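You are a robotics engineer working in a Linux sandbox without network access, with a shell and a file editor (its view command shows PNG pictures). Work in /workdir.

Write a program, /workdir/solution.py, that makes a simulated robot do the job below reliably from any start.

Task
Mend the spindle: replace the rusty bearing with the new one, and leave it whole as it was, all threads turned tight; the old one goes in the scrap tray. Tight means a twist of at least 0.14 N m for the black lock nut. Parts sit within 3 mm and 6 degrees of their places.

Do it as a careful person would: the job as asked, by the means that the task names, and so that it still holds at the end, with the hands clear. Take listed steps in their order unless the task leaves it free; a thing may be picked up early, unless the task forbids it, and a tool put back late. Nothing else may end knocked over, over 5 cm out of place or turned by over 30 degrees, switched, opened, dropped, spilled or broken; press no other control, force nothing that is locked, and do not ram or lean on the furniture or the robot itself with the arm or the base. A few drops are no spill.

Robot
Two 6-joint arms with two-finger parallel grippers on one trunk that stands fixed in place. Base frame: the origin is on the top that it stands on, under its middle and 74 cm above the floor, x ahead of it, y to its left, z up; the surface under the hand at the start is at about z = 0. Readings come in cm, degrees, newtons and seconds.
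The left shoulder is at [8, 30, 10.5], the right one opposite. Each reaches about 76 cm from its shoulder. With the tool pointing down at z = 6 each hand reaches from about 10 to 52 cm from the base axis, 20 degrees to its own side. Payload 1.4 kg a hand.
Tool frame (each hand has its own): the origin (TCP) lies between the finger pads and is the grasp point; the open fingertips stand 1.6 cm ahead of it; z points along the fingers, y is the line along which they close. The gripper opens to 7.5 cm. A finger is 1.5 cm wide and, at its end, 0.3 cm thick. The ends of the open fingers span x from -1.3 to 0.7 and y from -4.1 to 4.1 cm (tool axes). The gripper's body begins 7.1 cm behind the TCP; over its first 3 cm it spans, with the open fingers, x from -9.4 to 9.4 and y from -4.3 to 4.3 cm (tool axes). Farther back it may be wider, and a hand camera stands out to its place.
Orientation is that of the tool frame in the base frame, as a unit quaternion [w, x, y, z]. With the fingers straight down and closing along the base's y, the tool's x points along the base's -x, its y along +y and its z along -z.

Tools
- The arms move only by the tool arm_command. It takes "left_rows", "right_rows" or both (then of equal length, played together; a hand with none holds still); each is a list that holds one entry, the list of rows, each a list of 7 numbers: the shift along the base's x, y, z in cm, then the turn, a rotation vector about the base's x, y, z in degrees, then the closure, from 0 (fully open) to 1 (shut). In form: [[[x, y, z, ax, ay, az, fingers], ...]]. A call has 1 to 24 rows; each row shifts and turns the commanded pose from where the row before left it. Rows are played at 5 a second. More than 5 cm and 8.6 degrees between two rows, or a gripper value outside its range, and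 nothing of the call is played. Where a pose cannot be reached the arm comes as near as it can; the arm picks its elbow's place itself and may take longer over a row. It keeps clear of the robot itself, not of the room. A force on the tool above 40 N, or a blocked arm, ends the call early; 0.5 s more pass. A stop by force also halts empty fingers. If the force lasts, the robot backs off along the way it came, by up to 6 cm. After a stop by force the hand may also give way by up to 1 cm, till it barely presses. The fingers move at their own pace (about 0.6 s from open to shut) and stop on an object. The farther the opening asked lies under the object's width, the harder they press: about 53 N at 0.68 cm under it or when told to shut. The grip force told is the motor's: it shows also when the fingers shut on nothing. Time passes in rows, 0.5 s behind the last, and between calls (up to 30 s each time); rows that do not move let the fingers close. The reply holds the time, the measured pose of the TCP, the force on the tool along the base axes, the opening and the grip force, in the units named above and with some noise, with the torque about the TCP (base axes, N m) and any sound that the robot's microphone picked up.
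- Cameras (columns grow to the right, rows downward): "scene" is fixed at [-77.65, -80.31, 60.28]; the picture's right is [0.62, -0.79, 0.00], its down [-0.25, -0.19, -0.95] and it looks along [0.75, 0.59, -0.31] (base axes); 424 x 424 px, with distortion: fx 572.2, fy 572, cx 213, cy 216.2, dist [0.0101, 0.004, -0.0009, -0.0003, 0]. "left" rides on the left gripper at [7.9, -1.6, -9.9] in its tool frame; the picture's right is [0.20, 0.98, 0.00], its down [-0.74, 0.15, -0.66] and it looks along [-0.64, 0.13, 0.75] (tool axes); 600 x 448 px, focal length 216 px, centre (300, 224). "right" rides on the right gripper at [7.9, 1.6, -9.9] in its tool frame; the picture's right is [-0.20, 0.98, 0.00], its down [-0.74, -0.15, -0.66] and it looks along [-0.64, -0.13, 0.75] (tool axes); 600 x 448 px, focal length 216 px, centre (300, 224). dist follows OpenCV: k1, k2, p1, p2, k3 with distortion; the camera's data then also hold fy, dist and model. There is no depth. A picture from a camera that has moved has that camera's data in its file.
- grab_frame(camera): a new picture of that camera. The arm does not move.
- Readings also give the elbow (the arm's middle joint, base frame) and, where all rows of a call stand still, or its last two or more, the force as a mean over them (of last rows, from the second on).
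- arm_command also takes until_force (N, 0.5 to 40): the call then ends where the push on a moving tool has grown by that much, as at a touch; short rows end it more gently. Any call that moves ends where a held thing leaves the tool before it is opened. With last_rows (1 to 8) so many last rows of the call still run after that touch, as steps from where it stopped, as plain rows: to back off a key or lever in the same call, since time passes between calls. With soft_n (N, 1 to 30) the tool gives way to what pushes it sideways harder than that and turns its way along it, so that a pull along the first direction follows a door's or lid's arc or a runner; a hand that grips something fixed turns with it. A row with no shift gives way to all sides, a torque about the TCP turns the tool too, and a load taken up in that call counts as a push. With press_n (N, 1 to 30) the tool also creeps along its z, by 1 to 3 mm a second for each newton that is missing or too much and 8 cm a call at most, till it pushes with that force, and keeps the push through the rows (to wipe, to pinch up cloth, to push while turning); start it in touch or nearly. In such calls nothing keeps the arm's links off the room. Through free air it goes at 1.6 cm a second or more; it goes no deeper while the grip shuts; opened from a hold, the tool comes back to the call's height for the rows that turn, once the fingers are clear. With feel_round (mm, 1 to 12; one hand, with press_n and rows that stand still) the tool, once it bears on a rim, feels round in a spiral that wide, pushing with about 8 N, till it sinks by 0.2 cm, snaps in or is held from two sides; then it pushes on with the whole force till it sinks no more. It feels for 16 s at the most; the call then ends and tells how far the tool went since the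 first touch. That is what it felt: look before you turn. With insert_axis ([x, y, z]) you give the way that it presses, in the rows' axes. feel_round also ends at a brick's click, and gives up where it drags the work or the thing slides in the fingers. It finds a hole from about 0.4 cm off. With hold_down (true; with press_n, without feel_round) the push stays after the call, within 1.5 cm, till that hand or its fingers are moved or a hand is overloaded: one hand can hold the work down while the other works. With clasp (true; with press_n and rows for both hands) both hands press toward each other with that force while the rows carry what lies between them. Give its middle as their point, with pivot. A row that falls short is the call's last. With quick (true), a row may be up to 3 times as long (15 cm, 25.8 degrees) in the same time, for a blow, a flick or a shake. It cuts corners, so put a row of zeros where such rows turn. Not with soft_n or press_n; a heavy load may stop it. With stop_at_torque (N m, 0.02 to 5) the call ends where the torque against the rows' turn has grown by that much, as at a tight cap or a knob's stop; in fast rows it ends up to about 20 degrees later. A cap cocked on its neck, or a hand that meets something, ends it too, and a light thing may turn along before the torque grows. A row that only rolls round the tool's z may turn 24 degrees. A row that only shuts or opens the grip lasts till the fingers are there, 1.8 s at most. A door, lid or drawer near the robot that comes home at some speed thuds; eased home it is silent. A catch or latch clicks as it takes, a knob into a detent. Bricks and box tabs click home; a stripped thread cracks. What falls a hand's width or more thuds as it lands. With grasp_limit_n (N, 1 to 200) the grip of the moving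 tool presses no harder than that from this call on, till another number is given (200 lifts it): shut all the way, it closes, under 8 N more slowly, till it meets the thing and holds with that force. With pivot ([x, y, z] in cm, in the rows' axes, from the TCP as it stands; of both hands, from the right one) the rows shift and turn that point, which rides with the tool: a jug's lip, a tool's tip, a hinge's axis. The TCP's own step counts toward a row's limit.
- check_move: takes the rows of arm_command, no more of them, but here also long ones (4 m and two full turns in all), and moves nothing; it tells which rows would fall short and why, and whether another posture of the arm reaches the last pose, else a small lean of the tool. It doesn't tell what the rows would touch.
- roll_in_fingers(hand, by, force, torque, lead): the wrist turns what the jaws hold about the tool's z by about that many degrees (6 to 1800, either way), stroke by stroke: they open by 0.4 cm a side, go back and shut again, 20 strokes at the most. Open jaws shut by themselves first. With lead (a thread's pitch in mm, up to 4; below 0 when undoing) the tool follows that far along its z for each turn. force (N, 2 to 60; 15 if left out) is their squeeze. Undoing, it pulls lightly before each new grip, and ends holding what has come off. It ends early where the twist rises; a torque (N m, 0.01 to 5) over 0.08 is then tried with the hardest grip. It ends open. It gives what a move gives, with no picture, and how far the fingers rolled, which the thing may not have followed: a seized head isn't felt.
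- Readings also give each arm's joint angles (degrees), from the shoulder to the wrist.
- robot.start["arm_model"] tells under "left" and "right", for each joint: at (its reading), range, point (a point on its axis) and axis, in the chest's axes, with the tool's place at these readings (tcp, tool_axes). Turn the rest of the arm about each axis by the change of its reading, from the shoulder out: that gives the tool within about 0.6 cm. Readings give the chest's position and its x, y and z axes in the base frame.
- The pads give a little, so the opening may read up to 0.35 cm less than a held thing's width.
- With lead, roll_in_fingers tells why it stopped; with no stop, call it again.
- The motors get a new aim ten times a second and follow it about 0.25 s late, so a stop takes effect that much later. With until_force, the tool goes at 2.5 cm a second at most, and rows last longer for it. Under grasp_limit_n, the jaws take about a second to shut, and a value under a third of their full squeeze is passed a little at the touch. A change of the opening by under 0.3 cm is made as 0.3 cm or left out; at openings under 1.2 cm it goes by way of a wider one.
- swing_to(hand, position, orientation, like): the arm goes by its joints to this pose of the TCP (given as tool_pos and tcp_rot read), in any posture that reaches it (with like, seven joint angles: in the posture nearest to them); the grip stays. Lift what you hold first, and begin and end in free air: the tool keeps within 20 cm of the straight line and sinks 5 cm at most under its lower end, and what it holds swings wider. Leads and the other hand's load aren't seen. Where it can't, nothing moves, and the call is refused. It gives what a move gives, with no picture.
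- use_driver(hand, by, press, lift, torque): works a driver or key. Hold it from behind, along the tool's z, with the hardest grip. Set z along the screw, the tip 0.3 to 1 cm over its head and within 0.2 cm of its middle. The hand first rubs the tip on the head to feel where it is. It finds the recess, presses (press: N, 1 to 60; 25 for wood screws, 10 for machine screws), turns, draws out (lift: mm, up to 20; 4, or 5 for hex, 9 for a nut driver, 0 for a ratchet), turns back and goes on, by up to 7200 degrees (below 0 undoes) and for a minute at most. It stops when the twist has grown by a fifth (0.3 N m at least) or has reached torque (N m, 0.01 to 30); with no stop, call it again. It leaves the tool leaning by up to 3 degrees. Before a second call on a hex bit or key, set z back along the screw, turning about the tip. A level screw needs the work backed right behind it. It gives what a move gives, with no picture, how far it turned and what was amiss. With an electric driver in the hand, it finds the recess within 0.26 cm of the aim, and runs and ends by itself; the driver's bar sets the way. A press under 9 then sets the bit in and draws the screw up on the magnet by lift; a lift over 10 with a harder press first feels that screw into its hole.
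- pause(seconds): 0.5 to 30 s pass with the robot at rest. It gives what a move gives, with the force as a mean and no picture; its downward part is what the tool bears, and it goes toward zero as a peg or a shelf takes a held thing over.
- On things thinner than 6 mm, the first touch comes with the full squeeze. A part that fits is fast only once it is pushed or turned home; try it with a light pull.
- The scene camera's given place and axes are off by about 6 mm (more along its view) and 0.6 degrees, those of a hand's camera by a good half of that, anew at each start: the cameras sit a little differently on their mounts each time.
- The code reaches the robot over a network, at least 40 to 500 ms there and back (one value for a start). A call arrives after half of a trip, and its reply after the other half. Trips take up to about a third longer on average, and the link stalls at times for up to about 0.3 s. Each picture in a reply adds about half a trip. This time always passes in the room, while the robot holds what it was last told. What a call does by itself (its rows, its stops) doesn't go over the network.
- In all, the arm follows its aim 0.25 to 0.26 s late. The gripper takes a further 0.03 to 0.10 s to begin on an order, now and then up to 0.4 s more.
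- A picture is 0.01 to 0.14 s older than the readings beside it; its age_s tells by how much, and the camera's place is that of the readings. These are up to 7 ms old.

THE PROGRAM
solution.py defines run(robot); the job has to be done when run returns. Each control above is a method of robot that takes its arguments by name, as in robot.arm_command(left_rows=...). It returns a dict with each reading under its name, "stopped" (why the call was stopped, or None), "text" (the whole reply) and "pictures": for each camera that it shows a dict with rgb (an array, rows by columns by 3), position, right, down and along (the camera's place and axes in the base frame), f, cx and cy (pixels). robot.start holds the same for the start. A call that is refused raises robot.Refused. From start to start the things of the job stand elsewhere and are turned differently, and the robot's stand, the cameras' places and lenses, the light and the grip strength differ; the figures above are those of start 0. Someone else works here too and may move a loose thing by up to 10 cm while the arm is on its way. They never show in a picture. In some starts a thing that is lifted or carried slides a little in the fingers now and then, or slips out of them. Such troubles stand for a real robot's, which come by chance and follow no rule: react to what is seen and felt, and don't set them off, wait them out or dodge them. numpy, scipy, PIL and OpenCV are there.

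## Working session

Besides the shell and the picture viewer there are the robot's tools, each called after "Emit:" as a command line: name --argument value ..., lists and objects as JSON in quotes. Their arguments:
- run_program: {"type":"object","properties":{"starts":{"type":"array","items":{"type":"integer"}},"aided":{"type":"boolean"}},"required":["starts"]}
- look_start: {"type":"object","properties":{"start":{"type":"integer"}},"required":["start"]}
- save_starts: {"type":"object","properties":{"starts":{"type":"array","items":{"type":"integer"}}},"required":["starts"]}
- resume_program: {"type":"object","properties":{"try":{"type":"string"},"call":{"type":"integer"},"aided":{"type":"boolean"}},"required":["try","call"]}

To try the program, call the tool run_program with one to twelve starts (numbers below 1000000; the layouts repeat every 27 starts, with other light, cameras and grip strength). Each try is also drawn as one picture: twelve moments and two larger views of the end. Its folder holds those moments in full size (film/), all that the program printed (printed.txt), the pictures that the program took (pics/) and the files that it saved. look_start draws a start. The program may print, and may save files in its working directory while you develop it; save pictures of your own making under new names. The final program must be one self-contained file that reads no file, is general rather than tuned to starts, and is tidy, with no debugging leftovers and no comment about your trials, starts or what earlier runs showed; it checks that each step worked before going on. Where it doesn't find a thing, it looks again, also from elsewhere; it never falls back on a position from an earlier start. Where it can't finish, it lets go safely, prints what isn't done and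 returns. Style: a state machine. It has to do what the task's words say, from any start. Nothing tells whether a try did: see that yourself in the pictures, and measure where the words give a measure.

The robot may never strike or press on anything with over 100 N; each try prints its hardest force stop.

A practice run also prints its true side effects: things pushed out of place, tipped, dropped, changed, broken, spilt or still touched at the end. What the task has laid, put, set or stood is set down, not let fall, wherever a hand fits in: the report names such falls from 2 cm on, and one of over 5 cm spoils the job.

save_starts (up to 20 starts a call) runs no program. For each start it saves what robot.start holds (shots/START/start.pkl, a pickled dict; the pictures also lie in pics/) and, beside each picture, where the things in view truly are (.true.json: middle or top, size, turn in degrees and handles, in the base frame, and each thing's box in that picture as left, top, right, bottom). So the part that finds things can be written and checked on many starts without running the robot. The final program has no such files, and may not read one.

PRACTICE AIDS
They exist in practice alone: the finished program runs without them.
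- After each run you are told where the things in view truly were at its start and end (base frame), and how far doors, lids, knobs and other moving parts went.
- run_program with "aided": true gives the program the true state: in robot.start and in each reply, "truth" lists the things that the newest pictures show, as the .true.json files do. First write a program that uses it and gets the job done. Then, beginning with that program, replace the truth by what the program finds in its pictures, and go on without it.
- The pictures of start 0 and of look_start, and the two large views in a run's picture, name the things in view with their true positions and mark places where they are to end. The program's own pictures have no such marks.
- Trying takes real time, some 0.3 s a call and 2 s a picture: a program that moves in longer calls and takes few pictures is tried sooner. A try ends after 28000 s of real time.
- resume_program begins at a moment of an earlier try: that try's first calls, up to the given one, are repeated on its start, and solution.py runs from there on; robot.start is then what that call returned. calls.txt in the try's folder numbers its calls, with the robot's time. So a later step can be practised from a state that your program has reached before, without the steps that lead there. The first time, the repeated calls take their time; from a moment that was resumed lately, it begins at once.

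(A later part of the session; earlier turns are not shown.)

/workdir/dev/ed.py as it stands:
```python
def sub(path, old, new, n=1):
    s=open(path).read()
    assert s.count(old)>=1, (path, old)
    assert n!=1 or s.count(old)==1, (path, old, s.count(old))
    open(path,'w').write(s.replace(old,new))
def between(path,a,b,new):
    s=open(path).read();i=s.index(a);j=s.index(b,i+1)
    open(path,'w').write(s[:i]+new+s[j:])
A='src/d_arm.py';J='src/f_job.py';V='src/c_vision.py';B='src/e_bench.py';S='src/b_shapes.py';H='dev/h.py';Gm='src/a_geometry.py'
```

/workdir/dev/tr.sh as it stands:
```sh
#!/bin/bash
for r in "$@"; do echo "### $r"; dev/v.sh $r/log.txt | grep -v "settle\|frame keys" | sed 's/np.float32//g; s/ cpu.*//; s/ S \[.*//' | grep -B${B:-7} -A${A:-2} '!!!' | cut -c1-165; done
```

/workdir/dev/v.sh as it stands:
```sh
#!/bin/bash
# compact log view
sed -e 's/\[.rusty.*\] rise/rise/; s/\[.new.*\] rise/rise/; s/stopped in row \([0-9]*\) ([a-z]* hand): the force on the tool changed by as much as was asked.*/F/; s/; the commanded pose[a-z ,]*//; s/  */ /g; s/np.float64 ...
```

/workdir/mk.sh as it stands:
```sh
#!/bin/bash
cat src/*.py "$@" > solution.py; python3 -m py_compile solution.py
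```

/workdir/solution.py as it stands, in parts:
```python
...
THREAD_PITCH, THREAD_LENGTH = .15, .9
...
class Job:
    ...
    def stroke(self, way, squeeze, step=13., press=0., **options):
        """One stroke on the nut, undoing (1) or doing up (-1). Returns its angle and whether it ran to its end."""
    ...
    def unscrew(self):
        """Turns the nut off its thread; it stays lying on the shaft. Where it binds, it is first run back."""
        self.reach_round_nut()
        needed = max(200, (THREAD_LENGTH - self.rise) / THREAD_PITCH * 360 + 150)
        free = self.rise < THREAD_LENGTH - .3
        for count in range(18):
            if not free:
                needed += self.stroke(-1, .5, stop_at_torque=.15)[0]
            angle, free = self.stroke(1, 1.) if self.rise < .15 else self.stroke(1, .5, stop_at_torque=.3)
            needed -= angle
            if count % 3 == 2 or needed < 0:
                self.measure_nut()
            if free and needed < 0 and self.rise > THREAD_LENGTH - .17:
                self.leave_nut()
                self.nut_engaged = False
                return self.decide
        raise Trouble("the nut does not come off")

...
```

Emit:
run_program --starts '[160,187,144,145,146,147,148,149,150,151,152,153]'

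```text
start 160: the program ran to its end; ended at 948 s after 566 calls; force stops 0; side effects: none; picture: runs/063_start160/film.png
truly, at the start (base frame, cm): new bearing middle [16.1, 23.9, 0.7], turned 75.0 degrees; steel spacer sleeve middle [14.0, 5.0, 9.3], turned -90.0 degrees; red bearing middle [14.0, 5.0, 10.6], turned -90.0 degrees; black flinger ring middle [14.0, 5.0, 11.7], turned -90.0 degrees; toothed pulley middle [14.0, 5.0, 12.9], turned -90.0 degrees; brass thrust collar middle [14.0, 5.0, 14.1], turned -90.0 degrees; black lock nut middle [14.0, 5.0, 15.2], turned -90.0 degrees; rusty bearing middle [14.0, 5.0, 7.9], turned -90.0 degrees; yellow-marked valve body middle [34.5, -43.0, 2.5], turned -90.0 degrees; leaflet middle [41.6, 14.6, 13.3], turned -99.0 degrees; scrap tray middle [21.0, -25.0, 1.5], turned -90.0 degrees; oil can middle [47.0, 50.0, 9.3], turned -90.0 degrees
truly, at the end (base frame, cm): new bearing middle [14.0, 5.0, 7.9], turned -1.0 degrees; steel spacer sleeve middle [14.0, 5.0, 9.3], turned -67.0 degrees; red bearing middle [14.0, 5.0, 10.6], turned -89.0 degrees; black flinger ring middle [14.0, 5.0, 11.7], turned -87.0 degrees; toothed pulley middle [14.0, 5.0, 12.9], turned -90.0 degrees; brass thrust collar middle [14.0, 5.0, 14.1], turned -131.0 degrees; black lock nut middle [14.0, 5.0, 15.2], turned -57.0 degrees; rusty bearing middle [21.0, -25.1, 1.1], turned 176.0 degrees; scrap top [21.0, -25.0, 0.4], turned -90.0 degrees; scrap tray middle [21.0, -25.0, 1.5], turned -90.0 degrees; yellow-marked valve body middle [34.5, -43.0, 2.5], turned -90.0 degrees; leaflet middle [41.6, 14.6, 13.3], turned -99.0 degrees; oil can middle [47.0, 50.0, 9.3], turned -90.0 degrees
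pick: the thrust collar is not where it was
The spindle is mended and the rusty bearing is in the scrap tray.

start 187: the program ran to its end; ended at 1147 s after 621 calls; force stops 0; side effects: none; picture: runs/063_start187/film.png
truly, at the start (base frame, cm): new bearing middle [16.1, 23.9, 0.7], turned 75.0 degrees; steel spacer sleeve middle [14.0, 5.0, 9.3], turned -90.0 degrees; red bearing middle [14.0, 5.0, 10.6], turned -90.0 degrees; black flinger ring middle [14.0, 5.0, 11.7], turned -90.0 degrees; toothed pulley middle [14.0, 5.0, 12.9], turned -90.0 degrees; brass thrust collar middle [14.0, 5.0, 14.1], turned -90.0 degrees; black lock nut middle [14.0, 5.0, 15.2], turned -90.0 degrees; rusty bearing middle [14.0, 5.0, 7.9], turned -90.0 degrees; yellow-marked valve body middle [34.5, -43.0, 2.5], turned -90.0 degrees; leaflet middle [41.6, 14.6, 13.3], turned -99.0 degrees; scrap tray middle [21.0, -25.0, 1.5], turned -90.0 degrees; oil can middle [47.0, 50.0, 9.3], turned -90.0 degrees
truly, at the end (base frame, cm): new bearing middle [14.0, 5.0, 7.9], turned 1.0 degrees; steel spacer sleeve middle [14.0, 5.0, 9.3], turned -89.0 degrees; red bearing middle [14.0, 5.0, 10.6], turned -91.0 degrees; black flinger ring middle [14.0, 5.0, 11.7], turned -90.0 degrees; toothed pulley middle [14.0, 5.0, 12.9], turned -90.0 degrees; brass thrust collar middle [14.0, 5.0, 14.1], turned -90.0 degrees; black lock nut middle [14.0, 5.0, 15.2], turned 94.0 degrees; rusty bearing middle [20.9, -25.1, 1.1], turned 176.0 degrees; scrap top [21.0, -25.0, 0.4], turned -90.0 degrees; scrap tray middle [21.0, -25.0, 1.5], turned -90.0 degrees; yellow-marked valve body middle [34.5, -43.0, 2.5], turned -90.0 degrees; leaflet middle [41.6, 14.6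, 13.3], turned -99.0 degrees; oil can middle [47.0, 50.0, 9.3], turned -90.0 degrees
take_off: the lock nut sticks on the shaft
pick: the fingers did not get round the new bearing
The spindle is mended and the rusty bearing is in the scrap tray.

start 144: the program ran to its end; ended at 928 s after 530 calls; force stops 0; side effects: none; picture: runs/063_start144/film.png
truly, at the start (base frame, cm): new bearing middle [10.5, 15.0, 0.7], turned -56.0 degrees; steel spacer sleeve middle [14.0, -5.0, 9.3], turned -90.0 degrees; red bearing middle [14.0, -5.0, 10.6], turned -90.0 degrees; black flinger ring middle [14.0, -5.0, 11.7], turned -90.0 degrees; toothed pulley middle [14.0, -5.0, 12.9], turned -90.0 degrees; brass thrust collar middle [14.0, -5.0, 14.1], turned -90.0 degrees; black lock nut middle [14.0, -5.0, 15.2], turned -90.0 degrees; rusty bearing middle [14.0, -5.0, 7.9], turned -90.0 degrees; scrap top [21.0, -35.0, 0.4], turned -90.0 degrees; oil can middle [47.0, 40.0, 9.3], turned -90.0 degrees; scrap tray middle [21.0, -35.0, 1.5], turned -90.0 degrees; yellow-marked valve body middle [34.5, -53.0, 2.5], turned -90.0 degrees; leaflet middle [41.5, 3.0, 13.3], turned -94.0 degrees
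truly, at the end (base frame, cm): new bearing middle [14.0, -5.0, 7.9], turned -95.0 degrees; steel spacer sleeve middle [14.0, -5.0, 9.3], turned -91.0 degrees; red bearing middle [14.0, -5.0, 10.6], turned -91.0 degrees; black flinger ring middle [14.0, -5.0, 11.7], turned -92.0 degrees; toothed pulley middle [14.0, -5.0, 12.9], turned -92.0 degrees; brass thrust collar middle [14.0, -5.0, 14.1], turned -92.0 degrees; black lock nut middle [14.0, -5.0, 15.2], turned -58.0 degrees; rusty bearing middle [20.6, -34.9, 1.1], turned 144.0 degrees; scrap top [21.0, -35.0, 0.4], turned -90.0 degrees; scrap tray middle [21.0, -35.0, 1.5], turned -90.0 degrees; yellow-marked valve body middle [34.5, -53.0, 2.5], turned -90.0 degrees; leaflet middle [41.5, 3.0, 13.3], turned -94.0 degrees
The spindle is mended and the rusty bearing is in the scrap tray.

start 145: the program ran to its end; ended at 983 s after 507 calls; force stops 0; side effects: none; picture: runs/063_start145/film.png
truly, at the start (base frame, cm): new bearing middle [27.1, 1.3, 0.7], turned -159.0 degrees; steel spacer sleeve middle [14.0, -5.0, 9.3], turned -90.0 degrees; red bearing middle [14.0, -5.0, 10.6], turned -90.0 degrees; black flinger ring middle [14.0, -5.0, 11.7], turned -90.0 degrees; toothed pulley middle [14.0, -5.0, 12.9], turned -90.0 degrees; brass thrust collar middle [14.0, -5.0, 14.1], turned -90.0 degrees; black lock nut middle [14.0, -5.0, 15.2], turned -90.0 degrees; rusty bearing middle [14.0, -5.0, 7.9], turned -90.0 degrees; scrap top [21.0, -35.0, 0.4], turned -90.0 degrees; oil can middle [47.0, 40.0, 9.3], turned -90.0 degrees; scrap tray middle [21.0, -35.0, 1.5], turned -90.0 degrees; yellow-marked valve body middle [34.5, -53.0, 2.5], turned -90.0 degrees; leaflet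 middle [45.3, -4.5, 13.3], turned -83.0 degrees
truly, at the end (base frame, cm): new bearing middle [14.0, -5.0, 7.9], turned 143.0 degrees; steel spacer sleeve middle [14.0, -5.0, 9.3], turned -89.0 degrees; red bearing middle [14.0, -5.0, 10.6], turned -111.0 degrees; black flinger ring middle [14.0, -5.0, 11.7], turned -88.0 degrees; toothed pulley middle [14.0, -5.0, 12.9], turned -89.0 degrees; brass thrust collar middle [14.0, -5.0, 14.1], turned -88.0 degrees; black lock nut middle [14.0, -5.0, 15.2], turned 162.0 degrees; rusty bearing middle [20.9, -35.1, 1.1], turned 155.0 degrees; scrap top [21.0, -35.0, 0.4], turned -90.0 degrees; scrap tray middle [21.0, -35.0, 1.5], turned -90.0 degrees; yellow-marked valve body middle [34.5, -53.0, 2.5], turned -90.0 degrees; leaflet middle [45.3, -4.5, 13.3], turned -83.0 degrees
The spindle is mended and the rusty bearing is in the scrap tray.

start 146: the program ran to its end; ended at 927 s after 505 calls; force stops 0; side effects: none; picture: runs/063_start146/film.png
truly, at the start (base frame, cm): new bearing middle [21.2, 34.8, 0.7], turned -89.0 degrees; steel spacer sleeve middle [14.0, 5.0, 9.3], turned -90.0 degrees; red bearing middle [14.0, 5.0, 10.6], turned -90.0 degrees; black flinger ring middle [14.0, 5.0, 11.7], turned -90.0 degrees; toothed pulley middle [14.0, 5.0, 12.9], turned -90.0 degrees; brass thrust collar middle [14.0, 5.0, 14.1], turned -90.0 degrees; black lock nut middle [14.0, 5.0, 15.2], turned -90.0 degrees; rusty bearing middle [14.0, 5.0, 7.9], turned -90.0 degrees; scrap top [21.0, -25.0, 0.4], turned -90.0 degrees; scrap tray middle [21.0, -25.0, 1.5], turned -90.0 degrees; yellow-marked valve body middle [34.5, -43.0, 2.5], turned -90.0 degrees; oil can middle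 [47.0, 50.0, 9.3], turned -90.0 degrees; leaflet middle [46.7, -3.8, 13.3], turned -97.0 degrees
truly, at the end (base frame, cm): new bearing middle [14.0, 5.0, 7.9], turned 148.0 degrees; steel spacer sleeve middle [14.0, 5.0, 9.3], turned -87.0 degrees; red bearing middle [14.0, 5.0, 10.6], turned -91.0 degrees; black flinger ring middle [14.0, 5.0, 11.7], turned -90.0 degrees; toothed pulley middle [14.0, 5.0, 12.9], turned -92.0 degrees; brass thrust collar middle [14.0, 5.0, 14.1], turned -91.0 degrees; black lock nut middle [14.0, 5.0, 15.2], turned 162.0 degrees; rusty bearing middle [21.0, -25.1, 1.1], turned 175.0 degrees; scrap top [21.0, -25.0, 0.4], turned -90.0 degrees; scrap tray middle [21.0, -25.0, 1.5], turned -90.0 degrees; yellow-marked valve body middle [34.5, -43.0, 2.5], turned -90.0 degrees; oil can middle [47.0, 50.0, 9.3], turned -90.0 degrees; leaflet middle [46.7, -3.8, 13.3], turned -97.0 degrees
The spindle is mended and the rusty bearing is in the scrap tray.

start 147: the program ran to its end; ended at 1080 s after 589 calls; force stops 0; side effects: none; picture: runs/063_start147/film.png
truly, at the start (base frame, cm): new bearing middle [13.7, 23.9, 0.7], turned -85.0 degrees; steel spacer sleeve middle [14.0, 5.0, 9.3], turned -90.0 degrees; red bearing middle [14.0, 5.0, 10.6], turned -90.0 degrees; black flinger ring middle [14.0, 5.0, 11.7], turned -90.0 degrees; toothed pulley middle [14.0, 5.0, 12.9], turned -90.0 degrees; brass thrust collar middle [14.0, 5.0, 14.1], turned -90.0 degrees; black lock nut middle [14.0, 5.0, 15.2], turned -90.0 degrees; rusty bearing middle [14.0, 5.0, 7.9], turned -90.0 degrees; yellow-marked valve body middle [34.5, -43.0, 2.5], turned -90.0 degrees; leaflet middle [44.9, 17.0,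 13.3], turned -92.0 degrees; scrap tray middle [21.0, -25.0, 1.5], turned -90.0 degrees; oil can middle [47.0, 50.0, 9.3], turned -90.0 degrees
truly, at the end (base frame, cm): new bearing middle [14.0, 5.0, 7.9], turned -149.0 degrees; steel spacer sleeve middle [14.0, 5.0, 9.3], turned -87.0 degrees; red bearing middle [14.0, 5.0, 10.6], turned -86.0 degrees; black flinger ring middle [14.0, 5.0, 11.7], turned -48.0 degrees; toothed pulley middle [14.0, 5.0, 12.9], turned -87.0 degrees; brass thrust collar middle [14.0, 5.0, 14.1], turned -87.0 degrees; black lock nut middle [14.0, 5.0, 15.2], turned 170.0 degrees; rusty bearing middle [21.0, -25.2, 1.1], turned -169.0 degrees; scrap top [21.0, -25.0, 0.4], turned -90.0 degrees; scrap tray middle [21.0, -25.0, 1.5], turned -90.0 degrees; yellow-marked valve body middle [34.5, -43.0, 2.5], turned -90.0 degrees; leaflet middle [44.9, 17.0, 13.3], turned -92.0 degrees; oil can middle [47.0, 50.0, 9.3], turned -90.0 degrees
pick: the flinger ring is not where it was
The spindle is mended and the rusty bearing is in the scrap tray.

start 148: the program ran to its end; ended at 947 s after 536 calls; force stops 0; side effects: none; picture: runs/063_start148/film.png
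truly, at the start (base frame, cm): new bearing middle [16.7, 19.4, 0.7], turned -171.0 degrees; steel spacer sleeve middle [14.0, 5.0, 9.3], turned -90.0 degrees; red bearing middle [14.0, 5.0, 10.6], turned -90.0 degrees; black flinger ring middle [14.0, 5.0, 11.7], turned -90.0 degrees; toothed pulley middle [14.0, 5.0, 12.9], turned -90.0 degrees; brass thrust collar middle [14.0, 5.0, 14.1], turned -90.0 degrees; black lock nut middle [14.0, 5.0, 15.2], turned -90.0 degrees; rusty bearing middle [14.0, 5.0, 7.9], turned -90.0 degrees; scrap top [21.0, -25.0, 0.4], turned -90.0 degrees; yellow-marked valve body middle [34.5, -43.0, 2.5], turned -90.0 degrees; scrap tray middle [21.0, -25.0, 1.5], turned -90.0 degrees; oil can middle [47.0, 50.0, 9.3], turned -90.0 degrees; leaflet middle [42.0, -5.2, 13.3], turned -100.0 degrees
truly, at the end (base frame, cm): new bearing middle [14.0, 5.0, 7.9], turned 124.0 degrees; steel spacer sleeve middle [14.0, 5.0, 9.3], turned -88.0 degrees; red bearing middle [14.0, 5.0, 10.6], turned -88.0 degrees; black flinger ring middle [14.0, 5.0, 11.7], turned -87.0 degrees; toothed pulley middle [14.0, 5.0, 12.9], turned -87.0 degrees; brass thrust collar middle [14.0, 5.0, 14.1], turned -89.0 degrees; black lock nut middle [14.0, 5.0, 15.2], turned 158.0 degrees; rusty bearing middle [21.1, -25.1, 1.1], turned 176.0 degrees; scrap top [21.0, -25.0, 0.4], turned -90.0 degrees; scrap tray middle [21.0, -25.0, 1.5], turned -90.0 degrees; yellow-marked valve body middle [34.5, -43.0, 2.5], turned -90.0 degrees; leaflet middle [42.0, -5.2, 13.3], turned -100.0 degrees; oil can middle [47.0, 50.0, 9.3], turned -90.0 degrees
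The spindle is mended and the rusty bearing is in the scrap tray.

start 149: the program ran to its end; ended at 846 s after 485 calls; force stops 0; side effects: none; picture: runs/063_start149/film.png
truly, at the start (base frame, cm): new bearing middle [9.6, 12.6, 0.7], turned 36.0 degrees; steel spacer sleeve middle [14.0, -5.0, 9.3], turned -90.0 degrees; red bearing middle [14.0, -5.0, 10.6], turned -90.0 degrees; black flinger ring middle [14.0, -5.0, 11.7], turned -90.0 degrees; toothed pulley middle [14.0, -5.0, 12.9], turned -90.0 degrees; brass thrust collar middle [14.0, -5.0, 14.1], turned -90.0 degrees; black lock nut middle [14.0, -5.0, 15.2], turned -90.0 degrees; rusty bearing middle [14.0, -5.0, 7.9], turned -90.0 degrees; scrap top [21.0, -35.0, 0.4], turned -90.0 degrees; oil can middle [47.0, 40.0, 9.3], turned -90.0 degrees; scrap tray middle [21.0, -35.0, 1.5], turned -90.0 degrees; yellow-marked valve body middle [34.5, -53.0, 2.5], turned -90.0 degrees; leaflet middle [45.0, -3.7, 13.3], turned -89.0 degrees
truly, at the end (base frame, cm): new bearing middle [14.0, -5.0, 7.9], turned 0.0 degrees; steel spacer sleeve middle [14.0, -5.0, 9.3], turned -90.0 degrees; red bearing middle [14.0, -5.0, 10.6], turned -89.0 degrees; black flinger ring middle [14.0, -5.0, 11.7], turned -88.0 degrees; toothed pulley middle [14.0, -5.0, 12.9], turned -90.0 degrees; brass thrust collar middle [14.0, -5.0, 14.1], turned -89.0 degrees; black lock nut middle [14.0, -5.0, 15.2], turned 174.0 degrees; rusty bearing middle [20.7, -35.3, 1.1], turned 160.0 degrees; scrap top [21.0, -35.0, 0.4], turned -90.0 degrees; scrap tray middle [21.0, -35.0, 1.5], turned -90.0 degrees; oil can middle [47.0, 40.0, 9.3], turned -90.0 degrees; yellow-marked valve body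 middle [34.5, -53.0, 2.5], turned -90.0 degrees; leaflet middle [45.0, -3.7, 13.3], turned -89.0 degrees
The spindle is mended and the rusty bearing is in the scrap tray.

start 150: the program ran to its end; ended at 1003 s after 501 calls; force stops 0; side effects: none; picture: runs/063_start150/film.png
truly, at the start (base frame, cm): new bearing middle [16.0, 13.8, 0.7], turned -159.0 degrees; steel spacer sleeve middle [14.0, -5.0, 9.3], turned -90.0 degrees; red bearing middle [14.0, -5.0, 10.6], turned -90.0 degrees; black flinger ring middle [14.0, -5.0, 11.7], turned -90.0 degrees; toothed pulley middle [14.0, -5.0, 12.9], turned -90.0 degrees; brass thrust collar middle [14.0, -5.0, 14.1], turned -90.0 degrees; black lock nut middle [14.0, -5.0, 15.2], turned -90.0 degrees; rusty bearing middle [14.0, -5.0, 7.9], turned -90.0 degrees; scrap top [21.0, -35.0, 0.4], turned -90.0 degrees; oil can middle [47.0, 40.0, 9.3], turned -90.0 degrees; scrap tray middle [21.0, -35.0, 1.5], turned -90.0 degrees; yellow-marked valve body middle [34.5, -53.0, 2.5], turned -90.0 degrees; leaflet middle [44.7, 0.4, 13.3], turned -90.0 degrees
truly, at the end (base frame, cm): new bearing middle [14.0, -5.0, 7.9], turned 163.0 degrees; steel spacer sleeve middle [14.0, -5.0, 9.3], turned -92.0 degrees; red bearing middle [14.0, -5.0, 10.6], turned -91.0 degrees; black flinger ring middle [14.0, -5.0, 11.7], turned -91.0 degrees; toothed pulley middle [14.0, -5.0, 12.9], turned -91.0 degrees; brass thrust collar middle [14.0, -5.0, 14.1], turned -93.0 degrees; black lock nut middle [14.0, -5.0, 15.2], turned 167.0 degrees; rusty bearing middle [20.7, -35.1, 1.1], turned 142.0 degrees; scrap top [21.0, -35.0, 0.4], turned -90.0 degrees; scrap tray middle [21.0, -35.0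, 1.5], turned -90.0 degrees; yellow-marked valve body middle [34.5, -53.0, 2.5], turned -90.0 degrees; leaflet middle [44.7, 0.4, 13.3], turned -90.0 degrees
The spindle is mended and the rusty bearing is in the scrap tray.

start 151: the program ran to its end; ended at 939 s after 536 calls; force stops 0; side effects: none; picture: runs/063_start151/film.png
truly, at the start (base frame, cm): new bearing middle [20.6, 15.5, 0.7], turned -5.0 degrees; steel spacer sleeve middle [14.0, 5.0, 9.3], turned -90.0 degrees; red bearing middle [14.0, 5.0, 10.6], turned -90.0 degrees; black flinger ring middle [14.0, 5.0, 11.7], turned -90.0 degrees; toothed pulley middle [14.0, 5.0, 12.9], turned -90.0 degrees; brass thrust collar middle [14.0, 5.0, 14.1], turned -90.0 degrees; black lock nut middle [14.0, 5.0, 15.2], turned -90.0 degrees; rusty bearing middle [14.0, 5.0, 7.9], turned -90.0 degrees; yellow-marked valve body middle [34.5, -43.0, 2.5], turned -90.0 degrees; oil can middle [47.0, 50.0, 9.3], turned -90.0 degrees; scrap tray middle [21.0, -25.0, 1.5], turned -90.0 degrees; leaflet middle [47.4, -0.3, 13.3], turned -92.0 degrees
truly, at the end (base frame, cm): new bearing middle [14.0, 5.0, 7.9], turned -78.0 degrees; steel spacer sleeve middle [14.0, 5.0, 9.3], turned -88.0 degrees; red bearing middle [14.0, 5.0, 10.6], turned -90.0 degrees; black flinger ring middle [14.0, 5.0, 11.7], turned -88.0 degrees; toothed pulley middle [14.0, 5.0, 12.9], turned -90.0 degrees; brass thrust collar middle [14.0, 5.0, 14.1], turned -87.0 degrees; black lock nut middle [14.0, 5.0, 15.2], turned 159.0 degrees; rusty bearing middle [20.7, -25.0, 1.1], turned 177.0 degrees; scrap top [21.0, -25.0, 0.4], turned -90.0 degrees; scrap tray middle [21.0, -25.0, 1.5], turned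 -90.0 degrees; yellow-marked valve body middle [34.5, -43.0, 2.5], turned -90.0 degrees; oil can middle [47.0, 50.0, 9.3], turned -90.0 degrees; leaflet middle [47.4, -0.3, 13.3], turned -92.0 degrees
pick: the new bearing is not where it was
The spindle is mended and the rusty bearing is in the scrap tray.

start 152: the program ran to its end; ended at 1061 s after 586 calls; force stops 0; side effects: none; picture: runs/063_start152/film.png
truly, at the start (base frame, cm): new bearing middle [6.9, 10.6, 0.7], turned -30.0 degrees; steel spacer sleeve middle [14.0, -5.0, 9.3], turned -90.0 degrees; red bearing middle [14.0, -5.0, 10.6], turned -90.0 degrees; black flinger ring middle [14.0, -5.0, 11.7], turned -90.0 degrees; toothed pulley middle [14.0, -5.0, 12.9], turned -90.0 degrees; brass thrust collar middle [14.0, -5.0, 14.1], turned -90.0 degrees; black lock nut middle [14.0, -5.0, 15.2], turned -90.0 degrees; rusty bearing middle [14.0, -5.0, 7.9], turned -90.0 degrees; oil can middle [47.0, 40.0, 9.3], turned -90.0 degrees; scrap tray middle [21.0, -35.0, 1.5], turned -90.0 degrees; yellow-marked valve body middle [34.5, -53.0, 2.5], turned -90.0 degrees; leaflet middle [33.3, -2.7, 13.3], turned -89.0 degrees
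truly, at the end (base frame, cm): new bearing middle [14.0, -5.0, 7.9], turned -39.0 degrees; steel spacer sleeve middle [14.0, -5.0, 9.3], turned -93.0 degrees; red bearing middle [14.0, -5.0, 10.6], turned -91.0 degrees; black flinger ring middle [14.0, -5.0, 11.7], turned -80.0 degrees; toothed pulley middle [14.0, -5.0, 12.9], turned -92.0 degrees; brass thrust collar middle [14.0, -5.0, 14.1], turned -92.0 degrees; black lock nut middle [14.0, -5.0, 15.2], turned 167.0 degrees; rusty bearing middle [20.4, -35.2, 1.1], turned 158.0 degrees; scrap top [21.0, -35.0, 0.4], turned -90.0 degrees; scrap tray middle [21.0, -35.0, 1.5], turned -90.0 degrees; oil can middle [47.0, 40.0, 9.3], turned -90.0 degrees; leaflet middle [33.3, -2.7, 13.3], turned -89.0 degrees; yellow-marked valve body middle [34.5, -53.0, 2.5], turned -90.0 degrees
take_off: the lock nut sticks on the shaft
pick: the flinger ring is not where it was
The spindle is mended and the rusty bearing is in the scrap tray.

start 153: the program ran to its end; ended at 994 s after 519 calls; force stops 0; side effects: none; picture: runs/063_start153/film.png
truly, at the start (base frame, cm): new bearing middle [16.1, 15.1, 0.7], turned -17.0 degrees; steel spacer sleeve middle [14.0, -5.0, 9.3], turned -90.0 degrees; red bearing middle [14.0, -5.0, 10.6], turned -90.0 degrees; black flinger ring middle [14.0, -5.0, 11.7], turned -90.0 degrees; toothed pulley middle [14.0, -5.0, 12.9], turned -90.0 degrees; brass thrust collar middle [14.0, -5.0, 14.1], turned -90.0 degrees; black lock nut middle [14.0, -5.0, 15.2], turned -90.0 degrees; rusty bearing middle [14.0, -5.0, 7.9], turned -90.0 degrees; scrap top [21.0, -35.0, 0.4], turned -90.0 degrees; oil can middle [47.0, 40.0, 9.3], turned -90.0 degrees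; scrap tray middle [21.0, -35.0, 1.5], turned -90.0 degrees; leaflet middle [46.2, -9.5, 13.3], turned -82.0 degrees; yellow-marked valve body middle [34.5, -53.0, 2.5], turned -90.0 degrees
truly, at the end (base frame, cm): new bearing middle [14.0, -5.0, 7.9], turned -61.0 degrees; steel spacer sleeve middle [14.0, -5.0, 9.3], turned -89.0 degrees; red bearing middle [14.0, -5.0, 10.6], turned -91.0 degrees; black flinger ring middle [14.0, -5.0, 11.7], turned -91.0 degrees; toothed pulley middle [14.0, -5.0, 12.9], turned -91.0 degrees; brass thrust collar middle [14.0, -5.0, 14.1], turned -91.0 degrees; black lock nut middle [14.0, -5.0, 15.2], turned 145.0 degrees; rusty bearing middle [20.4, -34.9, 1.1], turned 144.0 degrees; scrap top [21.0, -35.0, 0.4], turned -90.0 degrees; scrap tray middle [21.0, -35.0, 1.5], turned -90.0 degrees; oil can middle [47.0, 40.0, 9.3], turned -90.0 degrees; leaflet middle [46.2, -9.5, 13.3], turned -82.0 degrees; yellow-marked valve body middle [34.5, -53.0, 2.5], turned -90.0 degrees
The spindle is mended and the rusty bearing is in the scrap tray.
```

```bash
cd /workdir && for r in 187 152; do echo "## $r"; dev/v.sh runs/063_start$r/log.txt | sed 's/ cpu.*//; s/ S \[.*//' | sed -n '/== unscrew/,/== park/p' | grep -v "settle\|spindle" | cut -c1-170 | head -48; done; B=9 A=3 dev/tr.sh runs/063_start187 | tail -14
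```

```text
## 187
== unscrew call 39 t 100.3 right rise 0.00 load None
 slide 44 True 15 miss [-0.08 0.27 -0.04] tcp-S [-0.08 0.27 15.88] lag [-0.05 0.08 -0.42] F [-0.8 4. -0.4] w 5.79/0
 shaft 45 lock nut [0. 0. 14.65] rate 0.74 
 stroke 220 True rise 0.14 tcp-S [-0.15 0.19 16.01] lag [-0.04 -0.31 0.05] F [2.1 -1.2 2.8] w 3.69/46 Tz -0.12
 stroke 220 True rise 0.23 tcp-S [-0.24 0.16 16.16] lag [0.05 -0.29 -0.02] F [1.4 -2.6 3.] w 3.69/46 Tz -0.13
 stroke 220 True rise 0.32 tcp-S [-0.21 0.19 16.13] lag [0.03 -0.32 0.08] F [2.1 -1.1 2.7] w 3.67/30 Tz -0.09
 shaft 55 lock nut [0.08 0.08 14.9] rate 0.53 
 stroke 219 True rise 0.39 tcp-S [-0.05 0.13 16.27] lag [-0.09 -0.36 -0.01] F [2.8 -2.5 3.7] w 3.69/30 Tz -0.02
 stroke 219 True rise 0.48 tcp-S [-0.11 0.14 16.29] lag [-0.08 -0.27 0.04] F [1.8 -1.3 2.2] w 3.69/30 Tz -0.11
 stroke 220 True rise 0.57 tcp-S [-0.16 0.16 16.26] lag [-0.03 -0.28 0.14] F [3.2 -2.2 2.8] w 3.69/30 Tz -0.07
 shaft 66 lock nut [0. 0.08 15.1] rate 0.57 
 stroke 219 True rise 0.59 tcp-S [-0.05 0.13 16.3] lag [-0.13 -0.28 0.12] F [3.2 -2. 3.3] w 3.69/31 Tz -0.11
 stroke 219 True rise 0.68 tcp-S [-0.08 0.11 16.41] lag [-0.11 -0.23 0.07] F [3.6 -3.5 2.1] w 3.67/30 Tz -0.12
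 stroke 220 True rise 0.77 tcp-S [-0.17 0.08 16.45] lag [-0.02 -0.21 0.1] F [1.4 -1.5 2.] w 3.69/31 Tz -0.08
 shaft 77 lock nut [0. 0. 15.4] rate 0.54 
 stroke 220 True rise 0.89 tcp-S [0.04 0.1 16.57] lag [-0.23 -0.22 0.07] F [1.6 -3.8 3.5] w 3.61/24 Tz -0.08
 shaft 81 lock nut [0. 0.08 15.4] rate 0.58 
== take_off call 83 t 216.6 left rise 0.80 load None
 shaft 85 lock nut [0. 0. 15.45] rate 0.66 
 slide 86 True 15 miss [-0.01 -0.17 -0.03] tcp-S [-0.18 0.32 18.91] lag [-0.03 0.12 0.01] F [2.3 -2.8 2.1] w 5.21/0
 slide 88 True 12 miss [-0.04 -0.14 0.08] tcp-S [-0.21 0.36 17.32] lag [0.04 0.13 -0.02] F [0.7 -3.2 2.3] w 5.21/0
 grip lock nut dw -0.09 [0.2 -0. 1.38] pitch 25.3
 slide 90 False 16 miss [0.01 -0.06 -1.67] load-S [-0.01 0.01 15.42] lag [-0.02 0.15 0.06] F [0.2 0. 0.4] w 3.65/50
 slide 92 False 16 miss [0.08 -0.07 -1.62] load-S [0.03 0.08 15.46] lag [-0.06 -0. 0.05] F [0.2 -0.6 0.3] w 3.67/50
 slide 94 True 16 miss [-0.01 -0.1 -1.59] load-S [-0.07 0.05 15.48] lag [-0.08 0.02 1.59] F [2.6 -6.5 -1.5] w 3.65/49
 slide 96 False 10 miss [0.05 -0.12 0.9] load-S [-0.01 0.06 15.47] lag [-0.06 0.02 0.01] F [-0.5 1.5 -3.2] w 3.65/49
 release load-S [-0.01 0.06 15.47] lag [-0.06 0.02 0.01] F [-0.5 1.5 -3.2] w 3.65/49 lag6 -0.1 Tz -0.01
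!!! take_off: the lock nut sticks on the shaft
== recover call 98 t 238.1 left rise 0.00 load None
== find_part call 101 t 241.7 left rise 0.00 load None
 shaft 104 lock nut [0. 0. 15.45] rate 0.65 
== unscrew call 104 t 245.1 left rise 0.85 load None
 slide 108 True 15 miss [-0.17 0.21 0.04] tcp-S [-0.17 0.21 16.59] lag [-0.17 0.06 -0.37] F [-0.6 0.7 1.8] w 5.76/0
 shaft 109 lock nut [-0.08 0.08 15.6] rate 0.66 
 stroke 220 True rise 0.81 tcp-S [0.13 0.17 16.65] lag [0.22 -0.18 -0.08] F [-0.2 -4.7 3.5] w 3.61/25 Tz 0.11
 stroke 220 True rise 0.90 tcp-S [-0.18 0.07 16.59] lag [-0.31 0.19 0.04] F [2.4 -1.6 -0.1] w 3.61/25 Tz -0.1
 stroke 221 True rise 0.90 tcp-S [-0.19 0.13 16.61] lag [-0.36 0.11 0.1] F [1.5 -2.3 0.4] w 3.69/30 Tz -0.01
 shaft 119 lock nut [0. 0.08 15.4] rate 0.55 
== take_off call 121 t 283.2 left rise 0.80 load None
 shaft 123 lock nut [0. 0. 15.45] rate 0.68 
 slide 124 True 15 miss [0.02 -0.05 -0.06] tcp-S [-0.15 0.45 18.88] lag [0.08 0.03 0.06] F [1.9 -2.5 2.7] w 5.28/0
 slide 126 True 12 miss [-0.14 -0.02 0.02] tcp-S [-0.31 0.47 17.25] lag [-0.01 -0.06 0.06] F [0.8 -3.1 2.] w 5.28/0
 grip lock nut dw -0.19 [0. 0. 1.34] pitch 25.3
 slide 128 True 16 miss [-0.05 0.23 -0.33] load-S [-0.06 0.26 16.76] lag [0.04 -0.23 0.34] F [-2.2 1.9 -4.2] w 3.57/47
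 held 129 True rate 0.67 sup 0.60/80 [0.31 0.05 0.01 0.93] p [-0.28 0.05 1.47] pitch 26.2 load-S [0.09 -0.01 16.76] lag [0.04 -0.23 0.34] F [-2.2 1.9 -4.2] w 3.57/47 
== park call 129 t 293.2 left rise 0.00 load lock nut
## 152
== unscrew call 42 t 112.9 left rise 0.00 load None
 slide 46 True 15 miss [-0.01 0.16 0.35] tcp-S [-0.01 0.16 16.27] lag [0.06 -0.04 -0.15] F [-2.2 -4.4 -3.8] w 5.76/0
 shaft 47 lock nut [-0.08 -0.08 14.75] rate 0.73 
 stroke 220 True rise 0.24 tcp-S [-0.02 -0.06 16.38] lag [-0.09 -0.39 -0.33] F [1.5 6.5 4.9] w 3.60/25 Tz -0.12
 stroke 220 True rise 0.33 tcp-S [-0.13 -0.08 16.47] lag [0.02 -0.37 -0.35] F [1.5 4. 5.3] w 3.64/24 Tz -0.04
 stroke 219 True rise 0.42 tcp-S [-0.2 -0.05 16.42] lag [0.03 -0.39 -0.24] F [0.1 0.7 2.5] w 3.71/31 Tz -0.02
 shaft 55 lock nut [-0.08 -0.08 14.9] rate 0.59 
 stroke 220 True rise 0.39 tcp-S [0.09 -0.12 16.41] lag [-0.22 -0.32 -0.24] F [-0.4 0.9 0.4] w 3.64/26 Tz -0.11
 stroke 219 True rise 0.48 tcp-S [-0.09 -0.12 16.61] lag [-0.02 -0.32 -0.38] F [-1.4 2.4 2.3] w 3.60/24 Tz -0.09
 stroke 220 True rise 0.57 tcp-S [-0.04 -0.11 16.48] lag [-0.06 -0.33 -0.17] F [0.8 3.8 4.7] w 3.67/31 Tz -0.07
 shaft 64 lock nut [0. -0.08 15.2] rate 0.60 
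 stroke 220 True rise 0.69 tcp-S [0.03 -0.07 16.68] lag [-0.15 -0.37 -0.28] F [0.4 2.5 3.2] w 3.67/26 Tz -0.11
 stroke 220 True rise 0.78 tcp-S [-0.02 -0.06 16.75] lag [-0.09 -0.38 -0.29] F [2. 5.4 5.8] w 3.60/25 Tz -0.05
 stroke 219 True rise 0.87 tcp-S [-0.02 -0.09 16.82] lag [-0.09 -0.35 -0.28] F [0. 0.7 1.6] w 3.67/31 Tz -0.07
 shaft 71 lock nut [0. -0.08 15.45] rate 0.50 
== take_off call 73 t 212.4 right rise 0.85 load None
 shaft 76 lock nut [0. -0.08 15.35] rate 0.66 
 slide 77 True 15 miss [0.01 -0.18 -0.08] tcp-S [-0.12 0.32 18.9] lag [-0.19 -0.07 -0.63] F [0.8 -0.8 2.] w 5.29/0
 slide 79 True 12 miss [-0.08 0.09 -0.43] tcp-S [-0.2 0.6 16.86] lag [-0.21 -0.06 0.26] F [1.8 -3.1 1.5] w 5.29/0
 grip lock nut dw -0.16 [0.21 0. 1.39] pitch 25.5
 slide 84 False 16 miss [-0.02 -0.04 -1.64] load-S [-0.04 0.03 15.45] lag [-0.24 0.15 0.27] F [0.2 0.7 -0.7] w 3.56/47
 slide 86 True 16 miss [0.03 -0.08 -1.56] load-S [-0.01 0.07 15.51] lag [-0.08 0.05 1.72] F [1.8 -3.8 -0.3] w 3.56/47
 slide 88 True 16 miss [0.02 -0.05 -1.55] load-S [-0.02 0.12 15.52] lag [-0.13 0.2 1.3] F [1.3 -4.7 -0.2] w 3.56/48
 slide 90 False 10 miss [-0.01 -0.09 0.89] load-S [-0.08 0.14 15.46] lag [0.02 0.03 -0.01] F [-0.9 2.8 -0.8] w 3.56/47
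 release load-S [-0.08 0.14 15.46] lag [0.02 0.03 -0.01] F [-0.9 2.8 -0.8] w 3.56/47 lag6 0.1 Tz -0.07
!!! take_off: the lock nut sticks on the shaft
== recover call 92 t 240.9 left rise 0.00 load None
== find_part call 95 t 244.2 left rise 0.00 load None
 shaft 98 lock nut [0. 0. 15.35] rate 0.67 
== unscrew call 98 t 248.0 left rise 0.75 load None
 slide 104 True 15 miss [0. -0.02 0.25] tcp-S [0. -0.02 16.73] lag [-0.47 -0.05 -0.17] F [-0.5 -3.8 -2.2] w 5.80/0
 shaft 105 lock nut [0. 0. 15.4] rate 0.70 
 stroke 220 True rise 0.71 tcp-S [-0.22 0.04 16.45] lag [0.38 -0.11 -0.11] F [0.6 3.6 1.3] w 3.71/31 Tz 0.1
 stroke 220 True rise 0.80 tcp-S [0.07 -0.07 16.83] lag [-0.33 -0.35 -0.4] F [-0.1 2.3 3.2] w 3.67/30 Tz -0.09
 stroke 220 True rise 0.89 tcp-S [-0.02 -0.12 16.92] lag [-0.24 -0.3 -0.41] F [-0.2 4.4 3.8] w 3.67/25 Tz -0.04
 stroke 220 True rise 0.90 tcp-S [0.03 -0.09 16.96] lag [-0.29 -0.33 -0.39] F [-0.2 3.4 3.6] w 3.60/26 Tz -0.04
 shaft 120 lock nut [0.08 -0.08 15.65] rate 0.52 
== take_off call 122 t 303.5 right rise 0.90 load None
 shaft 125 lock nut [0. 0. 15.5] rate 0.65 
 slide 126 True 15 miss [-0.01 -0.08 0.01] tcp-S [-0.13 0.43 19.05] lag [0.29 0.14 0.06] F [0.9 -4.2 3.5] w 5.26/0
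 slide 128 True 12 miss [-0.02 0.1 -0.04] tcp-S [-0.15 0.6 17.29] lag [0.33 0.05 0.11] F [0.4 -0.7 -0.9] w 5.26/0
 grip lock nut dw -0.12 [-0.06 -0. 1.35] pitch 24.6
 slide 130 True 16 miss [-0.05 0.27 -0.11] load-S [-0.05 0.29 16.98] lag [0.16 -0.23 0.05] F [-1. 4.2 -4.6] w 3.64/52
 held 131 True rate 0.62 sup 0.75/89 [0.21 0.05 0.01 0.98] p [-0.26 0.05 1.44] pitch 25.6 load-S [0.05 0.11 16.98] lag [0.16 -0.23 0.05] F [-1. 4.2 -4.6] w 3.64/52 
== park call 131 t 318.7 left rise 0.00 load lock nut
== pick call 292 t 583.6 left [] rise 0.00 load None
 plan (12, (35.0)) call 303
--
 stroke 17 False rise 0.00 tcp-S [0.03 0.17 15.89] lag [0. 0. 0.] F [0.4 -0.1 2.1] w 3.59/26 Tz -0.12
 release tcp-S [0.03 0.17 15.89] lag [0. 0. 0.] F [0.4 -0.1 2.1] w 3.59/26 lag6 0.0 Tz -0.12
 spindle 603 True sup 0.63/662 [0.05 -0.1 0.07 -0.21 -0.34 0.01]
 shaft 603 lock nut [0. 0. 14.55] rate 0.78 
== tighten call 603 t 1119.8 left rise 0.00 load None
 release tcp-S [-0.01 0.02 15.89] lag [0.01 -0.01 0.03] F [-1.3 3.9 -0.6] w 3.57/45 lag6 -3.9 Tz 0.44
 spindle 618 True sup 0.62/689 [0.07 -0.06 -0.03 -0.04 -0.23 0.17]
 shaft 618 lock nut [0. 0. 14.5] rate 0.78 
== finish call 620 t 1142.9 left rise 0.00 load None
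!!! The spindle is mended and the rusty bearing is in the scrap tray.
END call 621 t 1146.7 pics 122
```

```bash
cd /workdir && for r in runs/063_* runs/051_*; do echo -n "$r: "; dev/v.sh $r/log.txt | sed -n '/== unscrew/,/== take_off/p' | awk '/== take_off/{exit} /stroke/{n++; s+=$2; if($3=="False")f++} END{print n, s, f}'; done; grep -l "sticks on" runs/*/printed.txt
```

```text
runs/063_start144: 10 2199 
runs/063_start145: 11 2416 
runs/063_start146: 11 2422 
runs/063_start147: 11 2424 
runs/063_start148: 11 2418 
runs/063_start149: 11 2408 
runs/063_start150: 11 2414 
runs/063_start151: 11 2419 
runs/063_start152: 9 1977 
runs/063_start153: 11 2421 
runs/063_start160: 10 2197 
runs/063_start187: 10 2196 
runs/051_start108: 11 2416 
runs/051_start109: 11 2416 
runs/051_start110: 11 2413 
runs/051_start111: 11 2419 
runs/051_start112: 11 2416 
runs/051_start113: 11 2421 
runs/051_start114: 12 2636 
runs/051_start115: 11 2422 
runs/051_start116: 11 2417 
runs/051_start117: 11 2409 
runs/051_start118: 10 2196 
runs/051_start119: 11 2418 
runs/025_start1036/printed.txt
runs/030_start65/printed.txt
runs/033_start65/printed.txt
runs/036_start20/printed.txt
runs/053_start139/printed.txt
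runs/063_start152/printed.txt
runs/063_start187/printed.txt
```

```bash
cd /workdir && dev/v.sh runs/063_start187/log.txt | sed 's/ cpu.*//; s/ S \[.*//' | grep -B12 -A22 "did not get round" | cut -c1-210; for r in runs/063_*; do echo -n "$r "; grep -c "robot's body" $r/log.txt; done; grep -h "^== scrap" -A1 runs/063_*/log.txt | grep plan
```

```text
 match 281 new bearing [17.42 23.29 -0.2] from [17.44 23.34 0.55] rate 0.81 sup 0.71/190 
 STOP 282 None ["left hand out of reach, approached as far as the arm can: row 2 (row 2: the arm would meet the robot's body; short by 0.6 cm and 0.0 degrees)"]
 STOP 283 None ["left hand out of reach, approached as far as the arm can: row 1 (row 1: the arm would meet the robot's body; short by 1.2 cm and 2.0 degrees)"]
 STOP 284 None ["left hand out of reach, approached as far as the arm can: row 1 (row 1: the arm would meet the robot's body; short by 1.2 cm and 2.0 degrees)"]
 settle 284 3 miss [0.38 -0.16 0.83]
 STOP 285 None ["left hand out of reach, approached as far as the arm can: row 2 (row 2: the arm would meet the robot's body; short by 0.3 cm and 0.0 degrees)"]
 slide 285 False 12 miss [0.38 -0.16 2.62] tcp [17.27 23.08 4.56] lag [0. 0. 0.] F [1. -0.4 2.2] w 6.54/0
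 STOP 286 None ["left hand out of reach, approached as far as the arm can: row 1 (row 1: the arm would meet the robot's body; short by 1.6 cm and 1.0 degrees)"]
 STOP 287 None ["left hand out of reach, approached as far as the arm can: row 1 (row 1: the arm would meet the robot's body; short by 1.6 cm and 1.0 degrees)"]
 STOP 288 None ["left hand out of reach, approached as far as the arm can: row 1 (row 1: the arm would meet the robot's body; short by 1.6 cm and 1.0 degrees)"]
 STOP 289 None ["left hand out of reach, approached as far as the arm can: row 1 (row 1: the arm would meet the robot's body; short by 1.6 cm and 1.0 degrees)"]
 settle 289 4 miss [0.36 -0.15 2.6]
!!! pick: the fingers did not get round the new bearing
== recover call 289 t 579.4 left [] rise 0.00 load None
== pick call 292 t 583.6 left [] rise 0.00 load None
 plan (12, (35.0)) call 303
 match 305 new bearing [17.29 23.43 -0.18] from [17.42 23.29 0.5] rate 0.84 sup 0.74/190 
 match 307 new bearing [17.28 23.3 -0.08] from [17.29 23.43 0.52] rate 0.83 sup 0.78/189 
 settle 310 3 miss [0.04 0.11 -0.03]
 slide 311 True 12 miss [-0.1 0.06 -0.11] tcp [16.84 23.34 1.94] lag [0. -0.22 -0.29] F [-1.1 -0.3 2.1] w 6.54/0
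 settle 311 0 miss [-0.1 0.06 -0.11]
 grip new bearing dw -0.16 [-0.25 -0. 1.34] pitch 11.7
 held 315 True rate 0.76 sup 0.69/178 [0.03 0.03 -0.03 -0.36] p [-0.27 0.03 1.37] pitch 11.3 load [16.84 23.69 2.74] lag [0.4 -0.4 0.46] F [0.1 1.2 -3.2] w 4.54/48 
== park call 315 t 605.9 left [] rise 0.00 load new bearing
 plan (array([26., 55., 0.]), (0.0)) call 316
 held 318 True rate 0.75 sup 0.62/178 [-0.03 0. 0.01 -0.64] p [-0.24 0.03 1.36] pitch 10.7 load [25.41 55.27 7.65] lag [0.4 -0.17 -0.11] F [0.2 1.7 0.9] w 4.54/48 
 slide 319 True 15 miss [0.03 -0.05 -0.06] load [26.03 54.94 1.44] lag [0.23 -0.3 -0.38] F [-1.1 0.6 1.1] w 4.54/48
 settle 319 0 miss [0.03 -0.05 0.24]
 slide 320 False 9 miss [-0.1 -0.28 0.9] load [25.89 54.7 0.39] lag [0.3 -0.04 -0.01] F [-1. -0.9 0.] w 4.54/48
 release load [25.89 54.7 0.39] lag [0.3 -0.04 -0.01] F [-1. -0.9 0.] w 4.54/48 lag6 0.0 Tz 0.03
 match 325 new bearing [25.76 54.61 0.49] from [25.89 54.7 1.09] rate 0.83 sup 0.66/189 
== pick call 325 t 624.6 left [] rise 0.00 load None
 plan (25, (0.0)) call 326
 match 328 new bearing [25.77 54.76 0.27] from [25.76 54.61 1.19] rate 0.83 sup 0.62/191 
 match 330 new bearing [25.81 54.73 0.28] from [25.77 54.76 0.97] rate 0.80 sup 0.61/191 
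runs/063_start144 0
runs/063_start145 0
runs/063_start146 0
runs/063_start147 0
runs/063_start148 0
runs/063_start149 0
runs/063_start150 0
runs/063_start151 0
runs/063_start152 0
runs/063_start153 0
runs/063_start160 0
runs/063_start187 8
   plan (array([0. , 0. , 0.4]), np.float64(-35.0)) call 219
   plan (array([0. , 0. , 0.4]), np.float64(-20.0)) call 209
   plan (array([0. , 0. , 0.4]), np.float64(-35.0)) call 202
   plan (array([0. , 0. , 0.4]), np.float64(-20.0)) call 224
   plan (array([0. , 0. , 0.4]), np.float64(-35.0)) call 224
   plan (array([0. , 0. , 0.4]), np.float64(-20.0)) call 206
   plan (array([0. , 0. , 0.4]), np.float64(-35.0)) call 213
   plan (array([0. , 0. , 0.4]), np.float64(-35.0)) call 217
   plan (array([0. , 0. , 0.4]), np.float64(-20.0)) call 263
   plan (array([0. , 0. , 0.4]), np.float64(-35.0)) call 211
   plan (array([0. , 0. , 0.4]), np.float64(-35.0)) call 230
   plan (array([0. , 0. , 0.4]), np.float64(-35.0)) call 259
```

```bash
cd /workdir && cat > /tmp/e.py <<'E'
exec(open('/workdir/dev/ed.py').read())
sub(J,'''        needed = max(200, (THREAD_LENGTH - self.rise) / THREAD_PITCH * 360 + 150)
''','''        needed = (THREAD_LENGTH - max(0, self.rise - .2)) / THREAD_PITCH * 360 + 150
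''')
sub(J,"self.stroke(1, 1.) if self.rise < .15 else","self.stroke(1, 1.) if self.rise < .22 else")
E
python3 /tmp/e.py && ./mk.sh && awk 'length>120' solution.py | wc -l && cp -r src src_064 && ./mk.sh dev/h.py
```

```text
0
```

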